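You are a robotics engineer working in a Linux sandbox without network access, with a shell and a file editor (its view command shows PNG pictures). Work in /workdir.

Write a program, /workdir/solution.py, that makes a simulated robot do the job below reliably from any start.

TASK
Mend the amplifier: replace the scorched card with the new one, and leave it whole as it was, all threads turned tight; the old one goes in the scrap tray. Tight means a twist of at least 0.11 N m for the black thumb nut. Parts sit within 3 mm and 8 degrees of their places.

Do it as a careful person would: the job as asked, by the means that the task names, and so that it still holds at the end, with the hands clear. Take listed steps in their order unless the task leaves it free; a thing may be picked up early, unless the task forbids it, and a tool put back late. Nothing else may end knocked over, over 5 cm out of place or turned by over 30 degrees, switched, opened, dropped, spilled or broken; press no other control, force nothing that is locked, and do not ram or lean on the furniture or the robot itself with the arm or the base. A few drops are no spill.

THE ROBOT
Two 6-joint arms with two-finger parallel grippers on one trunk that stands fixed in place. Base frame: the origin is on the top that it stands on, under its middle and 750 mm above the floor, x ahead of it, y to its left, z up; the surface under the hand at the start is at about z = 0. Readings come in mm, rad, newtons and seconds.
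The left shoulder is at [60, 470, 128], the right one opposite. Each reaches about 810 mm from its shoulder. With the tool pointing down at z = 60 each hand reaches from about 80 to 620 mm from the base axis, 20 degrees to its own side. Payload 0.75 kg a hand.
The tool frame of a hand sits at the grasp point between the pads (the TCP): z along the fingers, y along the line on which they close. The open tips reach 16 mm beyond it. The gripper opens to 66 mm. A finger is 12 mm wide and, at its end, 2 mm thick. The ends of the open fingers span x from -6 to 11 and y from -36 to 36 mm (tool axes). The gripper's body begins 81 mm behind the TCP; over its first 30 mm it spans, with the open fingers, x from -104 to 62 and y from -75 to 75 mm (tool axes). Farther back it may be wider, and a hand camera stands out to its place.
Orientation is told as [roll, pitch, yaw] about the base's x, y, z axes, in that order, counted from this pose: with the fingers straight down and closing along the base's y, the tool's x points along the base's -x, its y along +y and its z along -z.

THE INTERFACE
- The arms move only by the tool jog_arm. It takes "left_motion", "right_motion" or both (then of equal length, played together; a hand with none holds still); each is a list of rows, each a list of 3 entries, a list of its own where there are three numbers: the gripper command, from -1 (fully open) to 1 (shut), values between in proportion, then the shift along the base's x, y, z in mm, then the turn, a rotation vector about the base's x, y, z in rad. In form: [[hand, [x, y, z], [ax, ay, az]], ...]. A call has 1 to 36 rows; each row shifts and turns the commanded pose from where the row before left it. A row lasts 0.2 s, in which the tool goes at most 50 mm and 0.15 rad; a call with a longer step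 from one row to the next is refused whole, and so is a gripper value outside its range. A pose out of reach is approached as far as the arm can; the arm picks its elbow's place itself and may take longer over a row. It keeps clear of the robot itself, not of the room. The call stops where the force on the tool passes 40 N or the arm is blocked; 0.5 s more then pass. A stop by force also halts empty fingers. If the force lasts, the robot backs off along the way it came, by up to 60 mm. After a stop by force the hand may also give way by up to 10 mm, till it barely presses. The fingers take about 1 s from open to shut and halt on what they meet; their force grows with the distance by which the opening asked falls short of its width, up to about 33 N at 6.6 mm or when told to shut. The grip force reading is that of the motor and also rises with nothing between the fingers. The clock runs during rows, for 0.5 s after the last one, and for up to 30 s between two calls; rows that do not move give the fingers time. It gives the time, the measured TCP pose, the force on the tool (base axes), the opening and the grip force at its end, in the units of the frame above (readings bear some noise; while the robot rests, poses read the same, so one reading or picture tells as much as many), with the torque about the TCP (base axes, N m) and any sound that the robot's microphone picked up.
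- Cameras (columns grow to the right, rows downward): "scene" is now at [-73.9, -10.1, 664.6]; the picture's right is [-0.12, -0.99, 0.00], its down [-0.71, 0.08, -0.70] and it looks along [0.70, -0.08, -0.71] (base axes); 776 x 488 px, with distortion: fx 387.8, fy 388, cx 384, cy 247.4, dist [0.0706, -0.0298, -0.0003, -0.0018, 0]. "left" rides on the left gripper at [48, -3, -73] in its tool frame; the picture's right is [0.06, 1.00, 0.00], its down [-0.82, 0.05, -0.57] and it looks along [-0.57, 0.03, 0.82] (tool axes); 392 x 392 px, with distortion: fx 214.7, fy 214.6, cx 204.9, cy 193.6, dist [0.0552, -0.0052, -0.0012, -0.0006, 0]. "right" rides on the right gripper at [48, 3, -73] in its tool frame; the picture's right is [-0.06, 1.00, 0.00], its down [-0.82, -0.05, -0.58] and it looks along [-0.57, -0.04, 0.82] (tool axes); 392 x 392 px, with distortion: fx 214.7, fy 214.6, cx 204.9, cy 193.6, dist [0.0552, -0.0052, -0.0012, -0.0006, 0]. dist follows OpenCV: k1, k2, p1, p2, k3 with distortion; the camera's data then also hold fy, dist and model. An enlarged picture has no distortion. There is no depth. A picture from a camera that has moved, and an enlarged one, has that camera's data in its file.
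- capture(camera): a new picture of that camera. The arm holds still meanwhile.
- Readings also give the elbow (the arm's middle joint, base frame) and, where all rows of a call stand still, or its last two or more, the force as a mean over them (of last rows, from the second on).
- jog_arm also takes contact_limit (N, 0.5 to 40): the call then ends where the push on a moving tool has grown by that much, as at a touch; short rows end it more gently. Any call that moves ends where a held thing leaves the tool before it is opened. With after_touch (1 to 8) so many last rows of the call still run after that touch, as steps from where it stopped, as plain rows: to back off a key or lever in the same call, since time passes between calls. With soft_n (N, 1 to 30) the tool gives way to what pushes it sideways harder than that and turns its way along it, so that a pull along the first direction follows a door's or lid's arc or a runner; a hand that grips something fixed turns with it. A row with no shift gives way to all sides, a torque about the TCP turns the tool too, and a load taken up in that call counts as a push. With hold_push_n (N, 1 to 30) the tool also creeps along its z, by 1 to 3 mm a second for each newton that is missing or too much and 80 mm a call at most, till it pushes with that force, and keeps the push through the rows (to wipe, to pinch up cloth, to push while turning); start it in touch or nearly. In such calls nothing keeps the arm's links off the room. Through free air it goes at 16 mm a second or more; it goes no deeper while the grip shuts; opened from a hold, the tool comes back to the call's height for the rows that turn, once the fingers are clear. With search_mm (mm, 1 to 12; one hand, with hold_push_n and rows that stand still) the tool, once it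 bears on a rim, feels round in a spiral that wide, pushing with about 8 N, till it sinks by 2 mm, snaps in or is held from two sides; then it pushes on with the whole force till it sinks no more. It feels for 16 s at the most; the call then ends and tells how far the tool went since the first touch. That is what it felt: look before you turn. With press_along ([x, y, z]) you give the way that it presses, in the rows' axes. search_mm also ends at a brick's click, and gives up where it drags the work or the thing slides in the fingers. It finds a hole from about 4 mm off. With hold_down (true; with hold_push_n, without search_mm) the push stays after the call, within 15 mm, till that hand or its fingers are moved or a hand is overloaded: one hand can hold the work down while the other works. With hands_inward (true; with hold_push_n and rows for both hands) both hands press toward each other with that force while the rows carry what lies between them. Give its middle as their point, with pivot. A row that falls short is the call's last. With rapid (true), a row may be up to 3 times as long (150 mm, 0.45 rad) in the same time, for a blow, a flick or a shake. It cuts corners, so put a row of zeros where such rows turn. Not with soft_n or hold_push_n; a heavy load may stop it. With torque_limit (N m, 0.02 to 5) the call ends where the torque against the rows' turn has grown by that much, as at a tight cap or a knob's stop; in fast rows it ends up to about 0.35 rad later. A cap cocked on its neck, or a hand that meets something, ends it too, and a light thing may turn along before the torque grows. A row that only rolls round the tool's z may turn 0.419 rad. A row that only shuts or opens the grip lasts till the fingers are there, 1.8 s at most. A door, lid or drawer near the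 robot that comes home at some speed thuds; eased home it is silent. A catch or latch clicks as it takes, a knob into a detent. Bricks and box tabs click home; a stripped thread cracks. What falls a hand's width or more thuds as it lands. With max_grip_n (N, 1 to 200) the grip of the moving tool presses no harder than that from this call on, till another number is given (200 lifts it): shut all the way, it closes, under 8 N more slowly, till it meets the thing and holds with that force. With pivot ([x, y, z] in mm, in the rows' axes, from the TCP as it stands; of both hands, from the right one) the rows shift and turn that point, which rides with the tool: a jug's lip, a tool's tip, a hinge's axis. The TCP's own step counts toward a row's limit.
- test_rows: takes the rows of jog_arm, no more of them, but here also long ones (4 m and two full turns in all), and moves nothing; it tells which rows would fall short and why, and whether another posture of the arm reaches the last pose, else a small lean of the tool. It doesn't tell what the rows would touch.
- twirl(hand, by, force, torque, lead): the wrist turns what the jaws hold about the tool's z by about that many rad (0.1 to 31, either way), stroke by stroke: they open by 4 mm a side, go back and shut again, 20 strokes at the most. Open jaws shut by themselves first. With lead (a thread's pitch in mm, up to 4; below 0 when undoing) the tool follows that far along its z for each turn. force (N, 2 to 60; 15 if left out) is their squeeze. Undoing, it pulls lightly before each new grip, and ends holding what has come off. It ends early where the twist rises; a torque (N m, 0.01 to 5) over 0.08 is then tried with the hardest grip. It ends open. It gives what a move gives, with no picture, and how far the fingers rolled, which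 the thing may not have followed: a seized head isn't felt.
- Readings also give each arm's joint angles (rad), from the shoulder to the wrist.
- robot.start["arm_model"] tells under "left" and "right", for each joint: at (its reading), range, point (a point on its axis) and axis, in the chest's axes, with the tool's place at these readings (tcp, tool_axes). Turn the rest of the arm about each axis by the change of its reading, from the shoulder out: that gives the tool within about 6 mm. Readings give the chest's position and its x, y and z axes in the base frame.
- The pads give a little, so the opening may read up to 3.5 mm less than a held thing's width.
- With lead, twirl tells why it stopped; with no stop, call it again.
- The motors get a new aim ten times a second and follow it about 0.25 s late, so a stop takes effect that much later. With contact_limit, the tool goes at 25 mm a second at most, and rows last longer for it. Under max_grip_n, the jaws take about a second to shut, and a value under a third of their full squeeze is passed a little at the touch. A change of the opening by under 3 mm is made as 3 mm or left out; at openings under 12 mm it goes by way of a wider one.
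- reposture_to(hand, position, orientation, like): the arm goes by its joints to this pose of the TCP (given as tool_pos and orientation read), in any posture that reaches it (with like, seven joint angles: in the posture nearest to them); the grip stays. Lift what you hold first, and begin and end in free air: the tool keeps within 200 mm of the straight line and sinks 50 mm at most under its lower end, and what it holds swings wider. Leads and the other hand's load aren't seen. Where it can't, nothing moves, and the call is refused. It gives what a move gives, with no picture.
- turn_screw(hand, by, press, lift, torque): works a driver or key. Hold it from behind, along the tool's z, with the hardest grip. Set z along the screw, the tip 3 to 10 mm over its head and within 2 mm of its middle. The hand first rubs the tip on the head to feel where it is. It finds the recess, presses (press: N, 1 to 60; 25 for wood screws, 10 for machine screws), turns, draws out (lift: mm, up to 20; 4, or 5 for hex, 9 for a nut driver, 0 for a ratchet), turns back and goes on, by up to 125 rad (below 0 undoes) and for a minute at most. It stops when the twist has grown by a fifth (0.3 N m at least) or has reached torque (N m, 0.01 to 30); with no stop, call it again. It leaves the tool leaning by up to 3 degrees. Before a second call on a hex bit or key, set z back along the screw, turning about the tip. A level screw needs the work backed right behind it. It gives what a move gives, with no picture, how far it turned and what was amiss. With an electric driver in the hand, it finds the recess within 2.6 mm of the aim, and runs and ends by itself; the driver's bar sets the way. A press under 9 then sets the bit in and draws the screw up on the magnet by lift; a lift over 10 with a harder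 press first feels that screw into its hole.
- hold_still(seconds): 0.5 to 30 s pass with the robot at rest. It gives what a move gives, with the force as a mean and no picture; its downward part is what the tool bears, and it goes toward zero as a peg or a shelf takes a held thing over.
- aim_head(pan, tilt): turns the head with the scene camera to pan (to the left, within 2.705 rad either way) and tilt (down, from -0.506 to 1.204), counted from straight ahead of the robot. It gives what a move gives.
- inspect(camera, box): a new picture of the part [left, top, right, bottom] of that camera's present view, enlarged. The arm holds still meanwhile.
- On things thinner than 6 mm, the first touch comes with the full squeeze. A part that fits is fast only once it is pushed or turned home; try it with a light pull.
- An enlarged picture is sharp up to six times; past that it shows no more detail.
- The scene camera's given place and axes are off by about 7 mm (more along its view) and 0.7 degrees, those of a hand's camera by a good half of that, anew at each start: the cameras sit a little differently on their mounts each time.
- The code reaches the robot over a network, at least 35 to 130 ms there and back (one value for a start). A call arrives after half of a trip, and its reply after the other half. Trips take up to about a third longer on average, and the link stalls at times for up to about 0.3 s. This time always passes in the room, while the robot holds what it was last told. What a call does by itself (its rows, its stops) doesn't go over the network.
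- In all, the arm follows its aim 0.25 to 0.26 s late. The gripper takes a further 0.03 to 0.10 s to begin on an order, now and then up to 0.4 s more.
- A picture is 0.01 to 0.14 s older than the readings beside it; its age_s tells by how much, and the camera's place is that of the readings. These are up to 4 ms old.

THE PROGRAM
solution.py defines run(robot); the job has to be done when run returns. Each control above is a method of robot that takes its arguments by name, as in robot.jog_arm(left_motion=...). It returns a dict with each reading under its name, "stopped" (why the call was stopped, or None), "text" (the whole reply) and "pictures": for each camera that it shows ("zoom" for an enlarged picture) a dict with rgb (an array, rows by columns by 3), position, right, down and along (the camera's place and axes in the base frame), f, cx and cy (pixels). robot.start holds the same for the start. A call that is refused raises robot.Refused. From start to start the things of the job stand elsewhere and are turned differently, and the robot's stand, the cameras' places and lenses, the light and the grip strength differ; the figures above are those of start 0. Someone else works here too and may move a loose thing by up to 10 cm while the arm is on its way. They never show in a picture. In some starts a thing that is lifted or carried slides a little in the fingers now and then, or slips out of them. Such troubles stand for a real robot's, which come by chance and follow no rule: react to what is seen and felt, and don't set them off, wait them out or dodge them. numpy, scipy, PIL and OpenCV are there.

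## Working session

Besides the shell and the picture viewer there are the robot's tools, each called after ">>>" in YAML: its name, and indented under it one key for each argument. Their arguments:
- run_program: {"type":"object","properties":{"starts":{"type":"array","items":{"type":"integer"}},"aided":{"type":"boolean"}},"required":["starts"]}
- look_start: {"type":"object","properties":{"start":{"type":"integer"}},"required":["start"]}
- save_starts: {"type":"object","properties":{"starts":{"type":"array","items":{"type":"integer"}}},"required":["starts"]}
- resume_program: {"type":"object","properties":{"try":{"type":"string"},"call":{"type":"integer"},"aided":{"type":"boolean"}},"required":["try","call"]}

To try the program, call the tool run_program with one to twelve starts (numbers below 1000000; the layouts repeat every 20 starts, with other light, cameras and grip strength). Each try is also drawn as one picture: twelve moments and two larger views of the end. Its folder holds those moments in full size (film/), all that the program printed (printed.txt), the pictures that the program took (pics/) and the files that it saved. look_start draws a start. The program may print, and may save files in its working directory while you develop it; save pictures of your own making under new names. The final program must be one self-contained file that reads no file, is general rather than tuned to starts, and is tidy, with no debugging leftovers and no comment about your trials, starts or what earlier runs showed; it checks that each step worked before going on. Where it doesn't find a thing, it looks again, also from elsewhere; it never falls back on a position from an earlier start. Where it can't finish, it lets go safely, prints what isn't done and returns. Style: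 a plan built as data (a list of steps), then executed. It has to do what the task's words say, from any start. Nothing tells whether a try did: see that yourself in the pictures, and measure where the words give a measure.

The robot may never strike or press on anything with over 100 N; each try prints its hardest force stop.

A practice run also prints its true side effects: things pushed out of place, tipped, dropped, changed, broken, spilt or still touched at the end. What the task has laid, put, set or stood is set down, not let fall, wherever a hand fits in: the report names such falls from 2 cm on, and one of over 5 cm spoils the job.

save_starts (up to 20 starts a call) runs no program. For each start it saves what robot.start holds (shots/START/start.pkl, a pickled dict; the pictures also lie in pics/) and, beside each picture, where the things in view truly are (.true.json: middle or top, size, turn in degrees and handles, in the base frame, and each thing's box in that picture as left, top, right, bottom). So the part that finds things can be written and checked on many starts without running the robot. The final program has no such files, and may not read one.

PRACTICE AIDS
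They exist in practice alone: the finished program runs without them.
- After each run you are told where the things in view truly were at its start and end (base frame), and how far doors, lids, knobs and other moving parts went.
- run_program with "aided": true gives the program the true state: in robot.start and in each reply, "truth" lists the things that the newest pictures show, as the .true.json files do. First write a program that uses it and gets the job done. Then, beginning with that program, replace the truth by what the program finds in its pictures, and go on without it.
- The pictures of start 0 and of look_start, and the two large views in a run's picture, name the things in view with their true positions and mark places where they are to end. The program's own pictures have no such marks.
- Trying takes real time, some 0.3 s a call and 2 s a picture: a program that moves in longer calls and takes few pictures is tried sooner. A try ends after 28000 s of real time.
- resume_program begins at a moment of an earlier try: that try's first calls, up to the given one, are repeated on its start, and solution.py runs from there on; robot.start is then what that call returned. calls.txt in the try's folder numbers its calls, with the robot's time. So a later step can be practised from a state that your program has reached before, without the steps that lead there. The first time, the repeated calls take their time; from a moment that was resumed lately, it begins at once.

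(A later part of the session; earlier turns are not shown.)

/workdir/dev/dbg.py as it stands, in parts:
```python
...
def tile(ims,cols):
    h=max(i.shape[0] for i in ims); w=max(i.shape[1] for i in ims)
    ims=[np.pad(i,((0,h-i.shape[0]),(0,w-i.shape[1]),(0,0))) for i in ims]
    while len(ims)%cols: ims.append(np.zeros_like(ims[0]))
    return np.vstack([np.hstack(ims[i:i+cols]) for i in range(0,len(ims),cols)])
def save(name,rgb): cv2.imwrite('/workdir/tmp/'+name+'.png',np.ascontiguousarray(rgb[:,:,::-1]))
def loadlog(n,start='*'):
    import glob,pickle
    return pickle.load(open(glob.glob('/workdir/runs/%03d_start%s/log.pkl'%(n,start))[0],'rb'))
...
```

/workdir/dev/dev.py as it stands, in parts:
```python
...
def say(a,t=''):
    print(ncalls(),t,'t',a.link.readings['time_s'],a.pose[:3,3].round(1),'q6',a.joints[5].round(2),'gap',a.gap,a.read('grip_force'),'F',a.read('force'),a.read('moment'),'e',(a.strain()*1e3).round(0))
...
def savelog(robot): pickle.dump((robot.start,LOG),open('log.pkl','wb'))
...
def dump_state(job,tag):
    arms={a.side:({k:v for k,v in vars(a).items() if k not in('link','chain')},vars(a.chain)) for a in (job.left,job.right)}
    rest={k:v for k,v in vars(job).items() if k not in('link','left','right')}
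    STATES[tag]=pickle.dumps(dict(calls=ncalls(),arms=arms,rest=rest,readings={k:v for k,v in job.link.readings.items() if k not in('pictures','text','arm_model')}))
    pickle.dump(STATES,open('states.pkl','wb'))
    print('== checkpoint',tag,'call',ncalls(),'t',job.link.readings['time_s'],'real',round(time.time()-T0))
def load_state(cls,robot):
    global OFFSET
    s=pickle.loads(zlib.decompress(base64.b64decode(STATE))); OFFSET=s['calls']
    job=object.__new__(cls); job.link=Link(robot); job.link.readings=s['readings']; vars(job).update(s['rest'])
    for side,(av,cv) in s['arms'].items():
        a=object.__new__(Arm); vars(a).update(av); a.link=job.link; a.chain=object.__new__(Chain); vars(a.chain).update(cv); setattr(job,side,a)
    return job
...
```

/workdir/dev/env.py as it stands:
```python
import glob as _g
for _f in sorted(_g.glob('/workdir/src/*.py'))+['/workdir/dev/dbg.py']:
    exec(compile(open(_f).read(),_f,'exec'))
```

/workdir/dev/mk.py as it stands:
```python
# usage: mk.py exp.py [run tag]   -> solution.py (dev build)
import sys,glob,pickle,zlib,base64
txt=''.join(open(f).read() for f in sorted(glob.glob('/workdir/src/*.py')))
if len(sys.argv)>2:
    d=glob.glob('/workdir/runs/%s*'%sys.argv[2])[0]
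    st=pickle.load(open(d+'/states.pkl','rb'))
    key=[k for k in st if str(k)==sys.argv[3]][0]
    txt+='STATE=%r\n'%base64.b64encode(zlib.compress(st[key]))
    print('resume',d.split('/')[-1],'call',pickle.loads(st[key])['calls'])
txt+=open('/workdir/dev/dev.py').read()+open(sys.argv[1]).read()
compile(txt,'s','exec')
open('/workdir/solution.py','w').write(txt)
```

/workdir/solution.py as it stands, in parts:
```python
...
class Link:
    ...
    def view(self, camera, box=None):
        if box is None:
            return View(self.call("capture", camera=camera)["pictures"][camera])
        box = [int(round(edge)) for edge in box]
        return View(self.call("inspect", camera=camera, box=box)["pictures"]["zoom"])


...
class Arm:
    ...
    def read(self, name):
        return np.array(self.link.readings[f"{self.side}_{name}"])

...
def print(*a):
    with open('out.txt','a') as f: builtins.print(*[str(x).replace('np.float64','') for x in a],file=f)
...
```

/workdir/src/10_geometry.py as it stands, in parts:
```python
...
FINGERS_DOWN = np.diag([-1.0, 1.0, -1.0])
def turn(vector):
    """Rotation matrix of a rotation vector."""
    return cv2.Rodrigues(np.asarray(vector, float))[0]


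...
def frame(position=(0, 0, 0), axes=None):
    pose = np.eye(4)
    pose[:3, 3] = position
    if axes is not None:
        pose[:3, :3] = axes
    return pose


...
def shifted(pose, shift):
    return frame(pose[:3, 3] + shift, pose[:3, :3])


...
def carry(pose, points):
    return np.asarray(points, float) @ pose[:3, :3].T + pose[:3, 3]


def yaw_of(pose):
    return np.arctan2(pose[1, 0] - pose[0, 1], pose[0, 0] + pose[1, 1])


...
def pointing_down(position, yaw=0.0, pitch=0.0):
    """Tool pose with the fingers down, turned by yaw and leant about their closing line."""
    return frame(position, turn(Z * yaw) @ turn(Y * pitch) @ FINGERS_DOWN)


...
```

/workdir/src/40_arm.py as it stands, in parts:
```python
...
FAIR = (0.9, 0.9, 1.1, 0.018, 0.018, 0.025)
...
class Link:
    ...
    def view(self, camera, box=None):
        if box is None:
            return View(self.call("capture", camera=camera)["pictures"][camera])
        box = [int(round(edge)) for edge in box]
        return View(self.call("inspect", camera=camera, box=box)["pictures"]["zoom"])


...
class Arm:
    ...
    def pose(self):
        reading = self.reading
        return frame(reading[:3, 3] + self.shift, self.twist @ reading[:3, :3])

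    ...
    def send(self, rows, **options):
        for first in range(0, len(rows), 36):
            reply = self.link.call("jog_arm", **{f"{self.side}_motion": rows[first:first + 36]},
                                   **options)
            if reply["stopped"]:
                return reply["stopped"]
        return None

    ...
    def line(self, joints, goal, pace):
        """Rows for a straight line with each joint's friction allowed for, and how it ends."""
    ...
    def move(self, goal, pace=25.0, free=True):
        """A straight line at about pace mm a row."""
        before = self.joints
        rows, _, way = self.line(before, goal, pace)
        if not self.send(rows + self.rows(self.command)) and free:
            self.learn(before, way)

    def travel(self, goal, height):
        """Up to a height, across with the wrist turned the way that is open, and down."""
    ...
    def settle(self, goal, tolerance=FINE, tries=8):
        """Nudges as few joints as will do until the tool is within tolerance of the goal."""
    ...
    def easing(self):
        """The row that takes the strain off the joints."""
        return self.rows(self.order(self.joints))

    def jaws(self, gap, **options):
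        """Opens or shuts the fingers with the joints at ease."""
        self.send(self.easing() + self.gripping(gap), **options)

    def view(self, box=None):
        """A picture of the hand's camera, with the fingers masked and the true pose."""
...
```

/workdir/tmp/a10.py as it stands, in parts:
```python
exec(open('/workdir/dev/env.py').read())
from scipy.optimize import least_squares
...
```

```bash
cd /workdir; cut -c1-150 runs/013_start1/out.txt | sed -n '1,95p'; grep -h checkpoint runs/013_start*/out.txt | tail -12
```

```text
== checkpoint cal call 7 t 7.2 real 14
9 fix 149 0.79 [290.9 149.6 109.7] [ 0.8  0.1 -2.1] [ 1.8 -1.3 -3. ]
axis test -1.5 [289.  150.6 110.3]
11 fix 92 0.77 [290.2 150.6 108. ] [ 1.2  0.  -2.3] [ 1.8 -1.4 -2.8]
axis test -2.9 [288.8 150.6 109.2]
13 fix 118 0.82 [290.7 150.5 106.4] [ 1.9 -0.1 -2.8] [ 1.5 -1.2 -2.7]
axis test 2.9 [289.3 150.9 108.9]
15 fix 98 0.85 [291.3 150.6 106.2] [ 2.  -0.3 -2.7] [ 1.7 -1.  -3.4]
axis test 1.5 [288.7 151.  108.1]
17 fix 120 0.84 [290.4 151.4 105.3] [ 1.7  0.4 -2.8] [ 1.2 -1.4 -3. ]
20 fix 141 0.78 [287.9 150.9 103.3] [ 1.1  0.1 -2.6] [ 1.8 -1.4 -3.1]
1.3887529347738046
22  t 27.6 [288.2 151.8  83.7] q6 2.93 gap 36.1 0.0 F [-0.2 -2.4  3.1] [0.1  0.06 0.08] e [-4. 11.  4.  1. -2.  3.]
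23 stroke 0 t 31.8 [288.1 152.2  84.2] q6 -2.9 gap 20.5 28.9 F [ 1.  -1.1 -0.2] [ 0.08 -0.29 -0.11] e [ -1.   0.   1.   4.  -4. -15.]
25 stroke 1 t 39.4 [288.1 152.   84.9] q6 -2.91 gap 20.5 28.1 F [ 3.5 -3.6  3.9] [ 0.03 -0.14 -0.13] e [ -2.   0.   2.   4.  -4. -13.]
26 stroke 2 t 47.0 [288.3 152.1  85.6] q6 -2.9 gap 20.5 29.1 F [ 1.2 -1.6  1.3] [-0.05 -0.27 -0.14] e [ -0.  -1.   3.   2.  -6. -17.]
27 stroke 3 t 54.5 [288.2 152.6  86.2] q6 -2.91 gap 20.5 29.1 F [ 2.  -1.6  1.6] [-0.05 -0.16 -0.15] e [ -0.  -1.   3.   4.  -8. -14.]
28 stroke 4 t 62.1 [288.2 152.1  86.7] q6 -2.91 gap 20.7 28.4 F [-0.4 -0.5 -0.3] [-0.19 -0.12 -0.06] e [-1. -0.  1.  3. -2. -9.]
29 stroke 5 t 69.7 [288.2 152.4  87.7] q6 -2.9 gap 20.7 29.3 F [ 1.7 -3.6  2.1] [ 0.   -0.31 -0.12] e [ -0.  -1.   2.   2.  -6. -15.]
30 stroke 6 t 77.3 [288.1 152.2  88.5] q6 -2.9 gap 20.9 28.7 F [ 0.7 -1.1 -0.2] [ 0.02 -0.09 -0.14] e [ -1.  -1.   3.   2.  -6. -17.]
31 [([340.0, 70.0, 76.0], -90.0, 0)] t 77.3 [288.1 152.2  88.5] q6 -2.9 gap 20.9 28.7 F [ 0.7 -1.1 -0.2] [ 0.02 -0.09 -0.14] e [ -1.  -1.   3.   2.  -
32 lifted t 78.7 [287.  154.4 100.4] q6 -2.91 gap 20.9 28.9 F [ 0.4 -0.4 -5.9] [-0.13 -0.04  0.13] e [ 1. -9. -8.  0. -4.  5.]
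33 fix 76 0.85 [287.4 154.   99.7] [ 1.5 -0.3 -3.3] [ 1.5 -1.3 -3. ]
35 over t 83.2 [220.8  99.5  34.9] q6 -1.17 gap 20.9 29.0 F [ 0.2 -1.3  3.7] [ 0.1  -0.03  0.09] e [-3. 11.  7.  3. -6.  4.]
36 down t 84.8 [222.5 100.3  22.1] q6 -1.17 gap 20.9 29.0 F [ 0.3 -0.5  6.4] [ 0.19 -0.04 -0.1 ] e [-5. 13.  8.  4. -9. -0.]
[([221.0, 101.0, 12.0], -34.0, 0), ([391.0, 151.0, 73.0], -90.0, 0), ([289.0, -11.0, 73.0], -90.0, 0), ([391.0, -11.0, 73.0], -90.0, 0)]
== checkpoint n0 call 40 t 88.2 real 223
42 fix 103 0.82 [392.4 152.1 113.5] [ 0.8  0.1 -2.8] [ 1.5 -1.9 -2.9]
44 fix 96 0.8 [390.9 150.8 103.1] [ 0.8 -0.  -3. ] [ 1.7 -2.  -2.8]
1.7149332932617016
46  t 97.6 [391.1 151.1  85.7] q6 2.92 gap 35.9 0.0 F [ 1.1 -0.3  4.7] [0.13 0.06 0.09] e [-1. 11.  7.  4. -4.  4.]
47 stroke 0 t 102.0 [390.6 151.6  86. ] q6 -2.93 gap 20.9 29.4 F [-1.5  1.   0.3] [-0.15 -0.05 -0.16] e [-1.  0.  1.  2. -5. -4.]
49 stroke 1 t 109.6 [390.8 150.7  87.8] q6 -2.92 gap 20.7 28.8 F [-0.6  1.6  1. ] [-0.16 -0.01 -0.11] e [ -2.  -1.   6.   3.  -8. -14.]
50 stroke 2 t 117.6 [390.5 151.8  88.4] q6 -2.92 gap 20.5 28.9 F [0.3 1.1 2.1] [-0.24 -0.02 -0.1 ] e [ -0.   0.   4.   1. -10. -11.]
51 stroke 3 t 125.1 [390.4 151.5  89. ] q6 -2.92 gap 20.5 29.0 F [ 0.5 -0.5  1.6] [-0.21 -0.03 -0.13] e [ -2.  -0.   4.   3. -10.  -7.]
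52 stroke 4 t 132.7 [390.9 150.8  89.7] q6 -2.92 gap 20.7 29.2 F [ 2.3 -1.4  1.7] [ 0.   -0.08 -0.12] e [ -1.  -2.   6.   1.  -9. -11.]
53 stroke 5 t 140.4 [390.9 150.7  90.5] q6 -2.92 gap 20.7 29.0 F [-2.3  0.9  0.3] [-0.09 -0.14 -0.11] e [-3. -0.  4.  4. -5. -6.]
54 stroke 6 t 148.0 [390.9 150.5  91. ] q6 -2.92 gap 20.9 29.0 F [ 2.1 -2.1 -0.2] [-0.08 -0.03 -0.07] e [ -2.  -2.   6.   2.  -7. -14.]
55 [([340.0, 70.0, 76.0], -90.0, 0)] t 148.0 [390.9 150.5  91. ] q6 -2.92 gap 20.9 29.0 F [ 2.1 -2.1 -0.2] [-0.08 -0.03 -0.07] e [ -2.  -2.   6.   2. 
56 lifted t 149.4 [390.1 152.7 102. ] q6 -2.93 gap 20.9 28.7 F [ 0.5  0.3 -5.3] [-0.11 -0.04  0.15] e [  1. -11.  -9.   4.  -2.   7.]
57 fix 93 0.84 [390.5 152.6 102.6] [ 1.2 -0.1 -2.4] [ 1.3 -1.6 -2.9]
59 over t 154.1 [221.7 159.3  33.7] q6 -1.09 gap 20.9 29.6 F [ 0.6 -1.2  2.6] [0.13 0.   0.06] e [-1.  9.  7.  3. -6.  4.]
60 down t 155.7 [221.4 159.4  26. ] q6 -1.09 gap 20.9 29.4 F [-0.6 -0.4 16.2] [0.38 0.04 0.06] e [ -1.  21.  12.  -1. -21.  -4.]
[([221.0, 101.0, 12.0], -34.0, 0), ([222.0, 160.0, 12.0], -33.0, 0), ([289.0, -11.0, 73.0], -90.0, 0), ([391.0, -11.0, 73.0], -90.0, 0)]
== checkpoint n1 call 65 t 161.8 real 409
67 fix 163 0.75 [285.5  -4.1 114.1] [-2.7  5.2  0.3] [ 0.3 -1.5  0.8]
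axis test -1.5 [288.6 -10.4 111.1]
69 fix 147 0.89 [286.8  -5.9 110.4] [-1.8  4.5 -0.7] [ 1.2 -1.1  1. ]
axis test -2.9 [287.3 -11.7 108.9]
71 fix 114 0.85 [285.6  -7.  108. ] [-1.7  4.7 -0.9] [ 0.6 -1.1  1.1]
axis test 2.9 [287.7 -11.3 108.8]
73 fix 133 0.8 [286.3  -6.4 108. ] [-1.4  4.9 -0.8] [ 0.1 -0.9  0.6]
axis test 1.5 [287.1 -11.8 108.7]
75 fix 103 0.76 [284.8  -6.5 109.4] [-2.3  5.3  0.7] [ 0.3 -1.   0.9]
78 fix 140 0.76 [288.2 -11.3 101.2] [-2.6  4.8  0. ] [ 0.3 -1.5  0.8]
0.7180651229113214
81  t 181.7 [288.2 -11.9  85.5] q6 2.92 gap 36.1 0.0 F [-1.1 -3.1  2.1] [0.1  0.05 0.12] e [-1. 12. -1. -3.  1.  5.]
82 stroke 0 t 185.9 [287.5 -12.1  85.6] q6 -2.91 gap 20.5 28.7 F [2.9 6.1 3.4] [ 0.07  0.13 -0.15] e [ -2.   1.  -2.   2.  -1. -16.]
84 stroke 1 t 193.9 [287.8 -11.2  86. ] q6 -2.91 gap 20.5 28.4 F [4.  8.7 2. ] [-0.01  0.08 -0.13] e [ -2.  -0.  -0.   2.   3. -16.]
85 stroke 2 t 202.3 [287.7 -11.7  86.6] q6 -2.91 gap 20.5 28.8 F [ 0.   0.9 -0.5] [ 0.13  0.06 -0.14] e [ -1.  -0.  -1.   0.   0. -16.]
86 stroke 3 t 210.1 [287.6 -11.5  87.4] q6 -2.91 gap 20.5 29.1 F [2.1 2.7 1.3] [ 0.11  0.04 -0.13] e [ -1.  -1.   0.   0.  -0. -16.]
87 stroke 4 t 217.4 [287.6 -11.6  88.5] q6 -2.91 gap 20.5 28.9 F [1.4 1.2 1.5] [ 0.14  0.13 -0.14] e [ -1.  -0.   0.   0.  -1. -16.]
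88 stroke 5 t 225.0 [287.5 -12.   89.1] q6 -2.91 gap 20.5 28.9 F [0.1 1.1 0.2] [ 0.19  0.   -0.15] e [ -2.  -1.   0.   2.  -3. -19.]
89 stroke 6 t 232.5 [287.  -11.9  90.5] q6 -2.91 gap 20.7 29.4 F [-1.  -1.8 -0.7] [ 0.06  0.06 -0.13] e [ -3.   0.   1.   4.  -5. -17.]
90 [([340.0, 70.0, 76.0], -90.0, 0)] t 232.5 [287.  -11.9  90.5] q6 -2.91 gap 20.7 29.4 F [-1.  -1.8 -0.7] [ 0.06  0.06 -0.13] e [ -3.   0.   1.   4. 
91 lifted t 234.0 [286.8 -14.4  97.8] q6 -2.91 gap 20.7 29.0 F [ 0.8  0.1 -5.7] [ 0.09 -0.11  0.01] e [  0. -17. -12.   4.   1.  -1.]
92 fix 79 0.84 [287.8 -14.6  97.3] [-1.6  4.6 -0.5] [ 0.4 -1.1  1. ]
94 over t 239.4 [220.7  40.4  34.4] q6 1.27 gap 20.7 28.7 F [0.6 2.9 3.4] [-0.13  0.07 -0.14] e [-3. 11.  6.  2. -5. -6.]
95 down t 241.0 [221.5  40.   23.5] q6 1.27 gap 20.7 29.4 F [1.3 5.  8. ] [-0.16  0.03  0.08] e [ -7.  14.   9.   4. -11.  -2.]
[([221.0, 100.0, 12.0], -34.0, 0), ([222.0, 160.0, 12.0], -33.0, 0), ([219.0, 41.0, 12.0], -160.0, 0), ([391.0, -11.0, 73.0], -90.0, 0)]
== checkpoint n2 call 99 t 244.2 real 620
101 fix 109 0.84 [392.9 -11.2 110.1] [-1.9  4.7 -1. ] [ 0.2 -2.2  0.5]
103 fix 107 0.84 [391.2 -10.2 106.1] [-1.9  4.9 -1.1] [ 0.2 -2.3  0.6]
0.6654202133706453
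107  t 254.4 [390.9 -11.4  85.2] q6 2.9 gap 35.6 0.1 F [ 2.9  4.5 -1.3] [-0.09  0.1  -0.01] e [ 0. -2.  4. -0. -4.  6.]
108 stroke 0 t 258.6 [389.6 -11.5  86.1] q6 -2.93 gap 20.7 29.2 F [3.2 5.7 1.1] [-0.01  0.07 -0.1 ] e [ -1.  -2.   6.  -2.  -9. -17.]
110 stroke 1 t 266.8 [390.5 -10.9  87. ] q6 -2.94 gap 20.9 29.0 F [-3.5 -3.3  1. ] [-0.01 -0.11 -0.16] e [-2.  0.  3.  1. -2. -8.]
111 stroke 2 t 275.1 [390.  -11.1  89.3] q6 -2.93 gap 20.9 29.5 F [10.9 14.9  5.8] [-0.3   0.17 -0.11] e [ -2.   4.   1.   0.  -4. -16.]
112 stroke 3 t 282.9 [390.8 -10.9  92.2] q6 -2.93 gap 20.9 29.0 F [2.2 3.5 2.7] [-0.21  0.1  -0.15] e [ -1.   6.   4.   0.  -4. -17.]
113 stroke 4 t 290.7 [391.2 -10.1  92.9] q6 -2.93 gap 20.9 28.8 F [4.4 6.8 2.3] [-0.14  0.06 -0.13] e [ -1.   8.   1.  -1.   3. -15.]
114 stroke 5 t 298.3 [391.  -10.2  94. ] q6 -2.93 gap 20.5 28.9 F [-4.4 -4.2  0.1] [-0.18  0.07 -0.13] e [ -0.   8.   1.  -3.   2. -16.]
115 stroke 6 t 305.5 [391.3  -9.5  95.6] q6 -2.93 gap 20.5 28.8 F [11.6 14.7  6.8] [-0.16  0.17 -0.11] e [ -1.   4.  13.  -1.  -5. -15.]
116 [([340.0, 70.0, 76.0], -90.0, 0)] t 305.5 [391.3  -9.5  95.6] q6 -2.93 gap 20.5 28.8 F [11.6 14.7  6.8] [-0.16  0.17 -0.11] e [ -1.   4.  13.  -1.
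117 lifted t 307.1 [391.1 -10.  109.6] q6 -2.93 gap 20.5 28.8 F [-10.2 -13.   -3.1] [ 0.12 -0.05  0.07] e [  1.  21. -17.  -1.  10.   6.]
118 fix 83 0.83 [392.2 -10.7 110.5] [-0.8  4.2 -0.2] [ 0.8 -1.5  0.7]
120 over t 312.7 [220.2 -16.7  36.1] q6 1.22 gap 20.5 29.0 F [0.7 2.1 4.6] [-0.16 -0.04 -0.11] e [-5. 11.  9. -1. -4. -7.]
121 down t 314.4 [220.9 -17.6  27.8] q6 1.21 gap 20.5 28.6 F [ 0.5  3.5 13.6] [-0.32  0.   -0.12] e [ -7.  22.  11.  -4. -10.  -1.]
[([221.0, 100.0, 12.0], -34.0, 0), ([222.0, 160.0, 12.0], -33.0, 0), ([219.0, 41.0, 12.0], -160.0, 0), ([219.0, -16.0, 12.0], -162.0, 0)]
== checkpoint n3 call 125 t 317.6 real 815
127 fix 217 0.92 [320.9  30.5 126. ] [-1.6  5.6 -0.7] [ 0.3 -1.6  0.6]
129 fix 179 0.9 [328.   47.5 102.8] [-1.8  5.9 -0.8] [ 0.3 -1.7  0.6]
135 STOPPED stopped in row 5 (right hand): the force on the tool passed its limit at 40 N (the readings are from after the stop); the commanded pose i
137 STOPPED stopped in row 9 (right hand): the force on the tool passed its limit at 42 N (the readings are from after the stop); the commanded pose i
140 handle t 336.1 [359.6  90.2 102.4] q6 1.11 gap 37.4 5.2 F [-3.9 -9.9  1.5] [ 0.02 -0.16  0.11] e [-0. -5.  9.  1. -6. -5.]
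141 lifted t 338.1 [351.4  88.4 105.7] q6 1.12 gap 0.0 20.3 F [12.1 22.2  2.7] [-0.13 -0.01  0.11] e [ -9. -11.  -8.  -5.  32.   2.]
== checkpoint cal call 7 t 6.5 real 13
== checkpoint n0 call 40 t 87.4 real 226
== checkpoint n1 call 65 t 159.9 real 424
== checkpoint n2 call 98 t 241.3 real 653
== checkpoint n3 call 122 t 312.9 real 881
== checkpoint lid call 148 t 341.9 real 937
== checkpoint cal call 7 t 6.8 real 15
== checkpoint n0 call 44 t 93.9 real 243
== checkpoint n1 call 71 t 170.6 real 440
== checkpoint n2 call 104 t 251.2 real 649
== checkpoint n3 call 135 t 328.6 real 862
== checkpoint lid call 156 t 352.4 real 908
```

```bash
cd /workdir
cat > tmp/t.py <<'EOF'
exec(open('/workdir/dev/env.py').read())
st,LOG=loadlog(13,9)
ims=[]
for n,c,kw,r,rd in LOG[-32:]:
    if c in('inspect','capture') and kw['camera']!='scene':
        p=list(r['pictures'].values())[0]; im=(255*(p['rgb']/255)**.7).astype(np.uint8); cv2.putText(im,str(n),(5,15),0,.5,(255,255,0)); ims.append(im)
save('a',tile(ims[-8:],4))
save('b',tile([cv2.resize(i,None,fx=2.4,fy=2.4,interpolation=cv2.INTER_CUBIC) for i in ims[-2:]],2))
for t in LOG[-1][3]['truth']+LOG[-3][3]['truth']:
    if 'bar' in t['name'] or 'scorch' in t['name']: print(t)
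EOF
python3 tmp/t.py; tail -12 runs/013_start9/out.txt | cut -c1-200
```

```text
{'name': 'yellow retainer bar', 'centre': [338.0, -59.0, 57.0], 'size': [108.0, 16.0, 12.0], 'yaw': -90.0, 'tilt': 0, 'foot_top_z': [51.0, 63.0]}
{'name': 'scorched card', 'centre': [338.0, -59.0, 31.0], 'size': [66.0, 18.0, 38.0], 'yaw': -90.0, 'tilt': 0, 'foot_top_z': [12.0, 50.0]}
{'name': 'yellow retainer bar', 'centre': [338.0, -59.0, 57.0], 'size': [108.0, 16.0, 12.0], 'yaw': -90.0, 'tilt': 0, 'foot_top_z': [51.0, 63.0]}
{'name': 'scorched card', 'centre': [338.0, -59.0, 31.0], 'size': [66.0, 18.0, 38.0], 'yaw': -90.0, 'tilt': 0, 'foot_top_z': [12.0, 50.0]}
[([221.0, 0.0, 12.0], -29.0, 0), ([218.0, 59.0, 12.0], -48.0, 0), ([218.0, -58.0, 12.0], -131.0, 0), ([220.0, -119.0, 12.0], -123.0, 0)]
== checkpoint n3 call 135 t 328.6 real 862
137 fix 183 0.93 [338.3 -28.4 139.9] [ 1.9  5.  -3.9] [-2.2 -4.5 -2.6]
139 fix 136 0.94 [340.2 -28.  110.3] [ 1.4  4.5 -4.2] [-2.3 -4.5 -2.3]
145 handle t 338.5 [343.  -29.   89.4] q6 0.91 gap 13.5 32.7 F [6.  9.2 0. ] [-0.26  0.09 -0.03] e [ 0. -1.  3.  0.  2. -0.]
146 lifted t 340.5 [341.4 -31.  101.8] q6 0.92 gap 13.5 31.7 F [-0.7  0.5 -8.1] [ 0.08 -0.11  0.12] e [  1. -18. -20.  -2.   8.   5.]
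149 over t 344.6 [ 265.8 -318.1   41.9] q6 0.47 gap 13.5 32.0 F [1.1 0.5 3.2] [-0.12  0.08 -0.1 ] e [-5.  8.  3.  0.  3. -7.]
150 down t 345.8 [ 269.2 -320.4   34.9] q6 0.45 gap 13.5 32.1 F [1.7 1.6 1.9] [-0.05  0.12 -0.16] e [-1.  1. 12.  0. -5.  3.]
151 down t 346.8 [ 269.1 -319.    32.8] q6 0.45 gap 13.5 31.7 F [ 2.7 -0.6  1. ] [-0.06  0.11  0.15] e [ 4. -1. 11.  7. -2.  6.]
152 down t 348.0 [ 269.1 -319.1   29.9] q6 0.45 gap 13.5 31.6 F [-0.6  0.1  9.8] [-0.15  0.16  0.04] e [-0. 12. 13.  6. -8.  0.]
== checkpoint lid call 156 t 352.4 real 908
[{'name': 'yellow retainer bar', 'centre': [338.0, -59.0, 57.0], 'size': [108.0, 16.0, 12.0], 'yaw': -90.0, 'tilt': 0, 'foot_top_z': [51.0, 63.0]}, {'name': 'amplifier lid', 'centre': [267.0, -325.0, 
```

View /workdir/tmp/a.png

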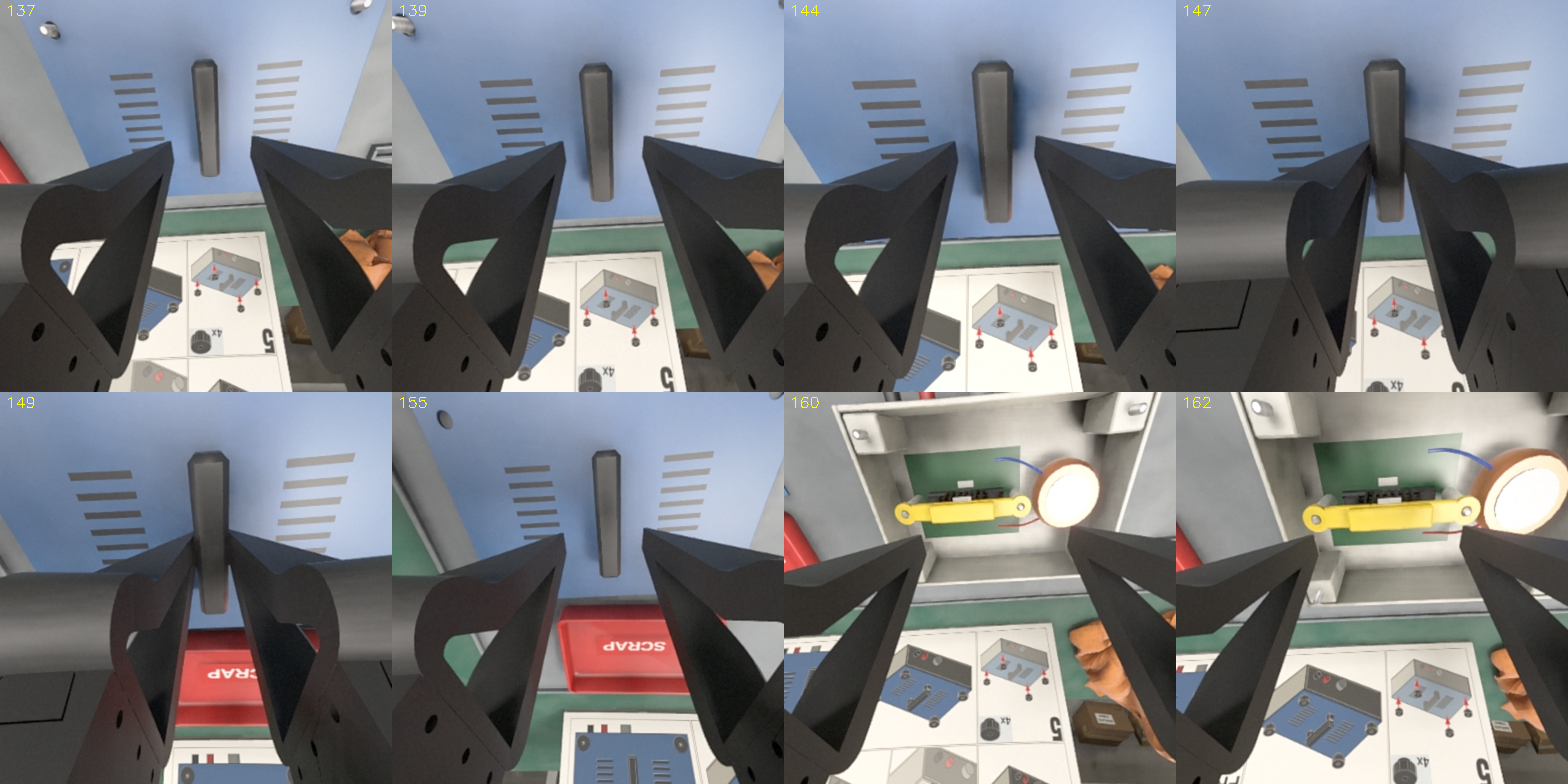

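View /workdir/tmp/b.png

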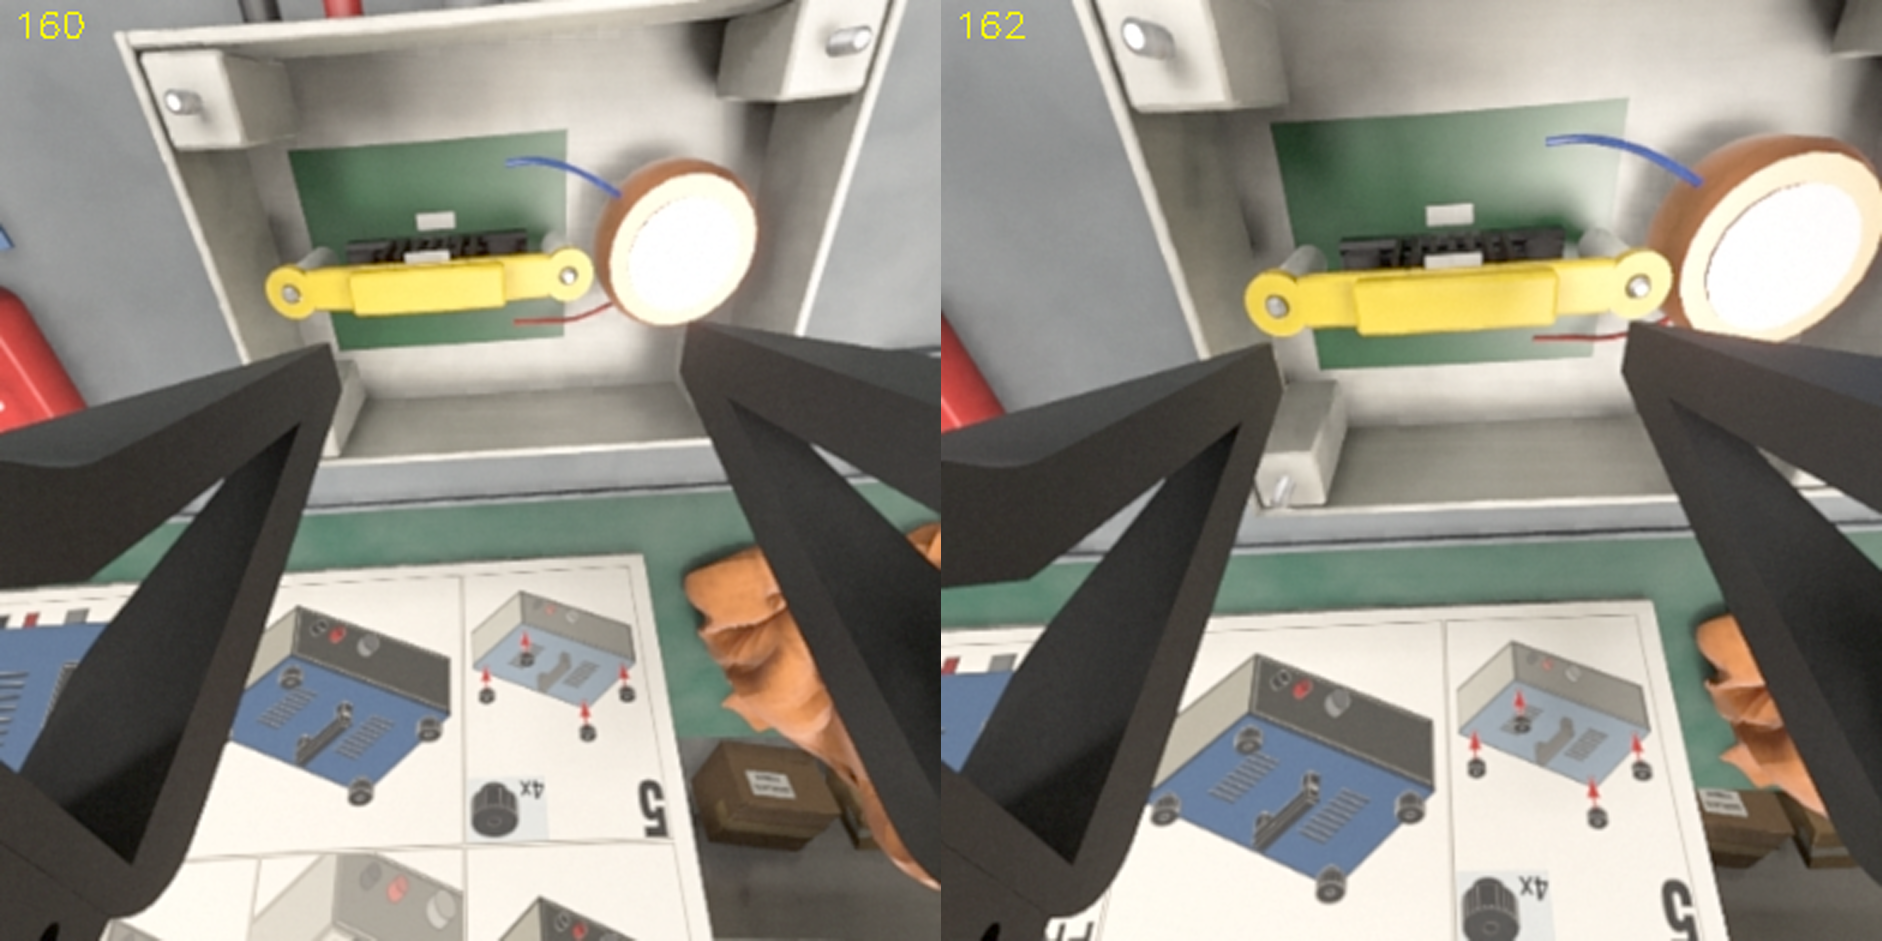

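```bash
cd /workdir; cat > dev/e10.py <<'EOF'
class J: pass
def heading(a): return yaw_of(a.pose@frame(axes=FINGERS_DOWN))
def home(j,a): a.travel(pointing_down(carry(j.W,(-100,a.sign*310,190))),150)
def tour(j,a,tag,z=112):
    for yaw in (0,np.pi/2,np.pi,-np.pi/2):
        back=turn(Z*yaw)@np.array([-8,0,0])
        a.travel(pointing_down(carry(j.W,(0,-28,z))+back,yaw),z); a.send(a.easing()); say(a,tag); a.view(); a.view((100,30,310,240))
def run(robot):
    try:
        j=load_state(J,robot); a=j.right; W=j.W; L=j.link
        a.grip=-1
        a.travel(pointing_down(carry(W,(0,-28,125))),135)
        tour(j,a,'with bar'); print(L.readings['truth'])
        a.jaws(36); G=pointing_down(carry(W,(0,-28,70)),-np.pi/2)@frame((-2.5,0,0))
        a.travel(G,100); a.settle(G,FAIR); a.view(); a.jaws(0); say(a,'bar')
        a.move(shifted(a.pose,Z*22),pace=4,free=False); say(a,'lifted'); a.view()
        S=carry(W,(-50,-145,0))
        a.travel(pointing_down(S+[0,0,34],0),120); a.view(); say(a,'over')
        a.move(pointing_down(S+[0,0,22],0),pace=4,free=False); say(a,'down')
        a.jaws(60); a.move(shifted(a.pose,Z*28)); a.view(); a.view((100,30,310,240)); a.grip=-1
        a.travel(pointing_down(S+[-10,0,50],np.pi/2),50); a.view(); a.view((100,30,310,240))
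        a.travel(pointing_down(carry(W,(0,-28,125))),135)
        tour(j,a,'with card',100); print(L.readings['truth'])
        dump_state(j,'bar')
        a.jaws(40); G=pointing_down(carry(W,(0,-28,52)),-np.pi/2)@frame((-2.5,0,0))
        a.travel(G,100); a.settle(G,FAIR); a.view(); a.jaws(0); say(a,'card'); a.view()
        p=a.pose; jo=a.joints
        for dz in range(2,22,2):
            rows,jo,_=a.line(jo,shifted(p,Z*dz),5); a.send(rows); say(a,'pull %d'%dz); print([ (t['name'][:6],t['centre'],t['tilt']) for t in L.readings['truth'] if 'scorch' in t['name'] or 'bench' in t['name']])
        a.view()
    finally:
        savelog(robot)
EOF
python3 dev/mk.py dev/e10.py 013_start5 lid
```

```text
resume 013_start5 call 148
```

>>> resume_program:
  try: "013_start5"
  call: 148
  aided: true

```text
start 5: the program ran to its end; ended at 402 s after 68 calls; force stops 0; side effects: ps burnt is still touched; picture: runs/014_start5/film.png
truly, at the start (base frame, mm): amplifier lid middle [340.0, 20.0, 76.0], turned -90.0 degrees; new card middle [315.0, 237.0, 14.0], turned -171.0 degrees; black thumb nut middle [289.0, 101.0, 73.0], turned -90.0 degrees; black thumb nut middle [391.0, 101.0, 73.0], turned -90.0 degrees; black thumb nut middle [289.0, -61.0, 73.0], turned -90.0 degrees; black thumb nut middle [391.0, -61.0, 73.0], turned -90.0 degrees; scrap top [390.0, -250.0, 9.0], turned -90.0 degrees; bench amplifier middle [335.0, 20.0, 40.0], turned -90.0 degrees; scrap tray middle [390.0, -250.0, 16.0], turned -90.0 degrees; repair tray middle [330.0, 20.0, 7.0], turned -90.0 degrees; amplifier leaflet middle [597.0, -117.0, 133.0], turned -86.0 degrees; team t-shirt middle [602.0, 262.0, 44.0], its own corners (two of the hem, then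 the upper outer ends) [[509.0, 255.0, 3.0], [612.0, 281.0, 2.0], [521.0, 138.0, 12.0], [534.0, 322.0, 1.0]], the middle of its top edge [711.0, 231.0, 4.0], 12% lying open
truly, at the end (base frame, mm): yellow retainer bar middle [285.0, -124.0, 11.0], turned 0.0 degrees; amplifier lid middle [262.0, -272.0, 18.0], turned -90.0 degrees; new card middle [315.0, 237.0, 14.0], turned -171.0 degrees; black thumb nut middle [221.0, 51.0, 12.0], turned -28.0 degrees; black thumb nut middle [220.0, 113.0, 12.0], turned -42.0 degrees; black thumb nut middle [221.0, -8.0, 12.0], turned -150.0 degrees; black thumb nut middle [220.0, -67.0, 12.0], turned -162.0 degrees; scorched card middle [335.0, -11.0, 41.0], turned -90.0 degrees; scrap top [390.0, -250.0, 9.0], turned -90.0 degrees; bench amplifier middle [331.0, 19.0, 40.0], turned -91.0 degrees; repair tray middle [330.0, 20.0, 7.0], turned -90.0 degrees; scrap tray middle [390.0, -250.0, 16.0], turned -90.0 degrees; amplifier leaflet middle [597.0, -117.0, 133.0], turned -86.0 degrees; team t-shirt middle [602.0, 262.0, 44.0], its own corners (two of the hem, then the upper outer ends) [[509.0, 255.0, 3.0], [612.0, 281.0, 2.0], [521.0, 138.0, 12.0], [534.0, 322.0, 1.0]], the middle of its top edge [711.0, 231.0, 4.0], 12% lying open
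```

```bash
cd /workdir; cut -c1-170 runs/014_start5/out.txt | grep -v "^\[{"; tail -3 runs/014_start5/calls.txt; cat > tmp/t.py <<'EOF'
exec(open('/workdir/dev/env.py').read())
st,LOG=loadlog(14,5)
ims=[]
for n,c,kw,r,rd in LOG:
    if c in('inspect','capture') and kw['camera']!='scene':
        p=list(r['pictures'].values())[0]; im=(255*(p['rgb']/255)**.8).astype(np.uint8); cv2.putText(im,str(n),(5,15),0,.5,(255,0,255)); ims.append(im)
print(len(ims))
save('a',tile(ims[:15],5)); save('b',tile(ims[15:],4))
EOF
python3 tmp/t.py
```

```text
151 with bar t 346.4 [334.7  -9.5 106.4] q6 1.08 gap 66.0 0.1 F [-1.6 -1.9 -2. ] [0.15 0.05 0.06] e [ 1. -1. -4.  2.  1.  1.]
155 with bar t 349.3 [341.1 -17.1 110. ] q6 -0.51 gap 66.0 0.1 F [5.4 8.1 0.7] [ 0.15 -0.01  0.08] e [ 0.  0. -2.  2.  2.  0.]
159 with bar t 351.9 [346.6  -8.8 114.4] q6 -2.08 gap 66.0 0.1 F [-1.6 -2.6 -1.9] [0.07 0.05 0.01] e [ 0.  1.  0.  2. -1.  1.]
163 with bar t 356.1 [341.2  -1.6 113.1] q6 2.64 gap 66.0 0.1 F [0.7 1.8 0.5] [-0.08  0.13 -0.01] e [-0. -1.  3.  3. -2. -0.]
170 bar t 361.6 [339.2 -11.7  70.8] q6 2.64 gap 11.7 33.0 F [-5.7 -9.   0.1] [ 0.15 -0.04 -0.03] e [-0.  1. -2. -1. -5.  0.]
171 lifted t 363.6 [338.4 -13.7  88.2] q6 2.64 gap 11.7 33.0 F [ 0.3  0.3 -5.4] [ 0.07 -0.04  0.04] e [ -0. -16. -12.   2.   2.  -0.]
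174 over t 367.2 [ 290.5 -124.9   31.8] q6 1.02 gap 11.7 33.1 F [1.8 1.  4. ] [-0.08  0.1   0.07] e [-0.  8.  8.  3. -5.  2.]
175 down t 368.6 [ 290.2 -125.    25.2] q6 1.02 gap 11.7 33.2 F [ 1.9  1.5 13.3] [-0.31  0.18  0.01] e [ -1.  14.  13.   3. -18.   0.]
185 with card t 378.9 [331.4  -8.2  97.2] q6 1.08 gap 66.0 0.0 F [4.3 6.4 0.5] [0.06 0.02 0.06] e [ 0.  1. -4.  2.  4.  0.]
189 with card t 381.5 [342.1 -16.1  98.3] q6 -0.51 gap 66.0 0.0 F [5.1 9.1 0.7] [-0.14  0.02 -0.08] e [-1.  1. -2.  2.  3. -1.]
193 with card t 384.4 [345.9  -9.8 100.2] q6 -2.08 gap 66.0 0.1 F [ 7.4 12.9  1.5] [-0.14 -0.01  0.02] e [-1. -0. -6.  2.  6. -1.]
197 with card t 388.7 [336.9  -0.5 101.1] q6 2.64 gap 66.0 0.1 F [-4.8 -8.7 -2.8] [0.01 0.01 0.03] e [ 1. -1.  5. -2. -9.  0.]
== checkpoint bar call 199 t 388.7 real 959
204 card t 394.3 [339.4 -10.3  52.9] q6 2.63 gap 16.8 32.7 F [0.7 1.3 1. ] [-0.03 -0.06  0.  ] e [ 0. -0.  0. -2. -1.  1.]
206 pull 2 t 395.2 [339.4 -10.3  52.9] q6 2.63 gap 16.8 33.1 F [-2.3 -1.7 -3.7] [ 0.21 -0.22 -0.04] e [-0. -2. -9. -0.  9.  0.]
[('scorch', [338.0, -8.0, 31.0], 1), ('bench ', [332.0, 20.0, 40.0], 0)]
207 pull 4 t 396.0 [339.2 -10.4  53.1] q6 2.63 gap 16.8 33.1 F [ -7.8 -11.6  -8.7] [ 0.31 -0.26 -0.09] e [  0.  -5. -10.  -1.  10.   0.]
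[('scorch', [338.0, -8.0, 31.0], 0), ('bench ', [332.0, 20.0, 40.0], 0)]
208 pull 6 t 396.8 [339.  -10.4  53.2] q6 2.63 gap 16.8 33.2 F [-6.6 -9.6 -8.7] [ 0.33 -0.29 -0.04] e [-0. -9. -9. -1. 10.  0.]
[('scorch', [337.0, -8.0, 32.0], 0), ('bench ', [332.0, 20.0, 40.0], 0)]
209 pull 8 t 397.6 [338.6 -10.6  53.8] q6 2.63 gap 16.8 32.9 F [-5.9 -8.4 -9.4] [ 0.35 -0.26 -0.01] e [ -1. -10. -11.  -1.  11.   1.]
[('scorch', [337.0, -9.0, 32.0], 0), ('bench ', [332.0, 19.0, 40.0], 0)]
210 pull 10 t 398.3 [338.6 -10.7  54.9] q6 2.63 gap 16.8 33.4 F [ -6.4  -8.8 -10.8] [ 0.34 -0.26 -0.06] e [ -0. -13.  -9.  -2.   9.   1.]
[('scorch', [337.0, -9.0, 33.0], 0), ('bench ', [331.0, 19.0, 40.0], 0)]
211 pull 12 t 399.1 [338.4 -10.8  56. ] q6 2.63 gap 16.8 33.0 F [ -6.7  -7.9 -11.9] [ 0.39 -0.24 -0.06] e [  0. -14. -11.  -4.  11.   1.]
[('scorch', [337.0, -9.0, 34.0], 0), ('bench ', [331.0, 19.0, 40.0], 0)]
212 SOUND heard pop
212 pull 14 t 399.8 [338.6 -10.6  59.7] q6 2.63 gap 16.8 32.9 F [-1.1 -0.1 -5.7] [ 0.21 -0.11 -0.1 ] e [ -0. -16.  -0.  -2.  -1.   1.]
[('scorch', [337.0, -9.0, 38.0], 0), ('bench ', [331.0, 19.0, 40.0], 0)]
213 pull 16 t 400.6 [338.6 -10.7  61.1] q6 2.63 gap 16.8 32.9 F [-0.6 -0.2 -5. ] [ 0.2 -0.1 -0.1] e [  0. -17.  -1.  -3.  -0.   2.]
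[('scorch', [337.0, -9.0, 39.0], 0), ('bench ', [331.0, 19.0, 40.0], 0)]
214 pull 18 t 401.4 [338.1 -11.8  62. ] q6 2.63 gap 16.8 33.0 F [ 1.2  2.5 -4.4] [ 0.13 -0.03 -0.08] e [ -0. -18.  -4.  -1.  -2.  -0.]
[('scorch', [336.0, -10.0, 40.0], 1), ('bench ', [331.0, 19.0, 40.0], 0)]
215 pull 20 t 402.1 [337.7 -12.3  62.8] q6 2.63 gap 16.8 33.0 F [-0.4 -0.1 -5.6] [ 0.11 -0.02 -0.1 ] e [  0. -18.  -7.  -2.  -1.   2.]
[('scorch', [335.0, -11.0, 41.0], 1), ('bench ', [331.0, 19.0, 40.0], 0)]
214 401.4 s jog_arm
215 402.1 s jog_arm
216 402.2 s capture
26
```

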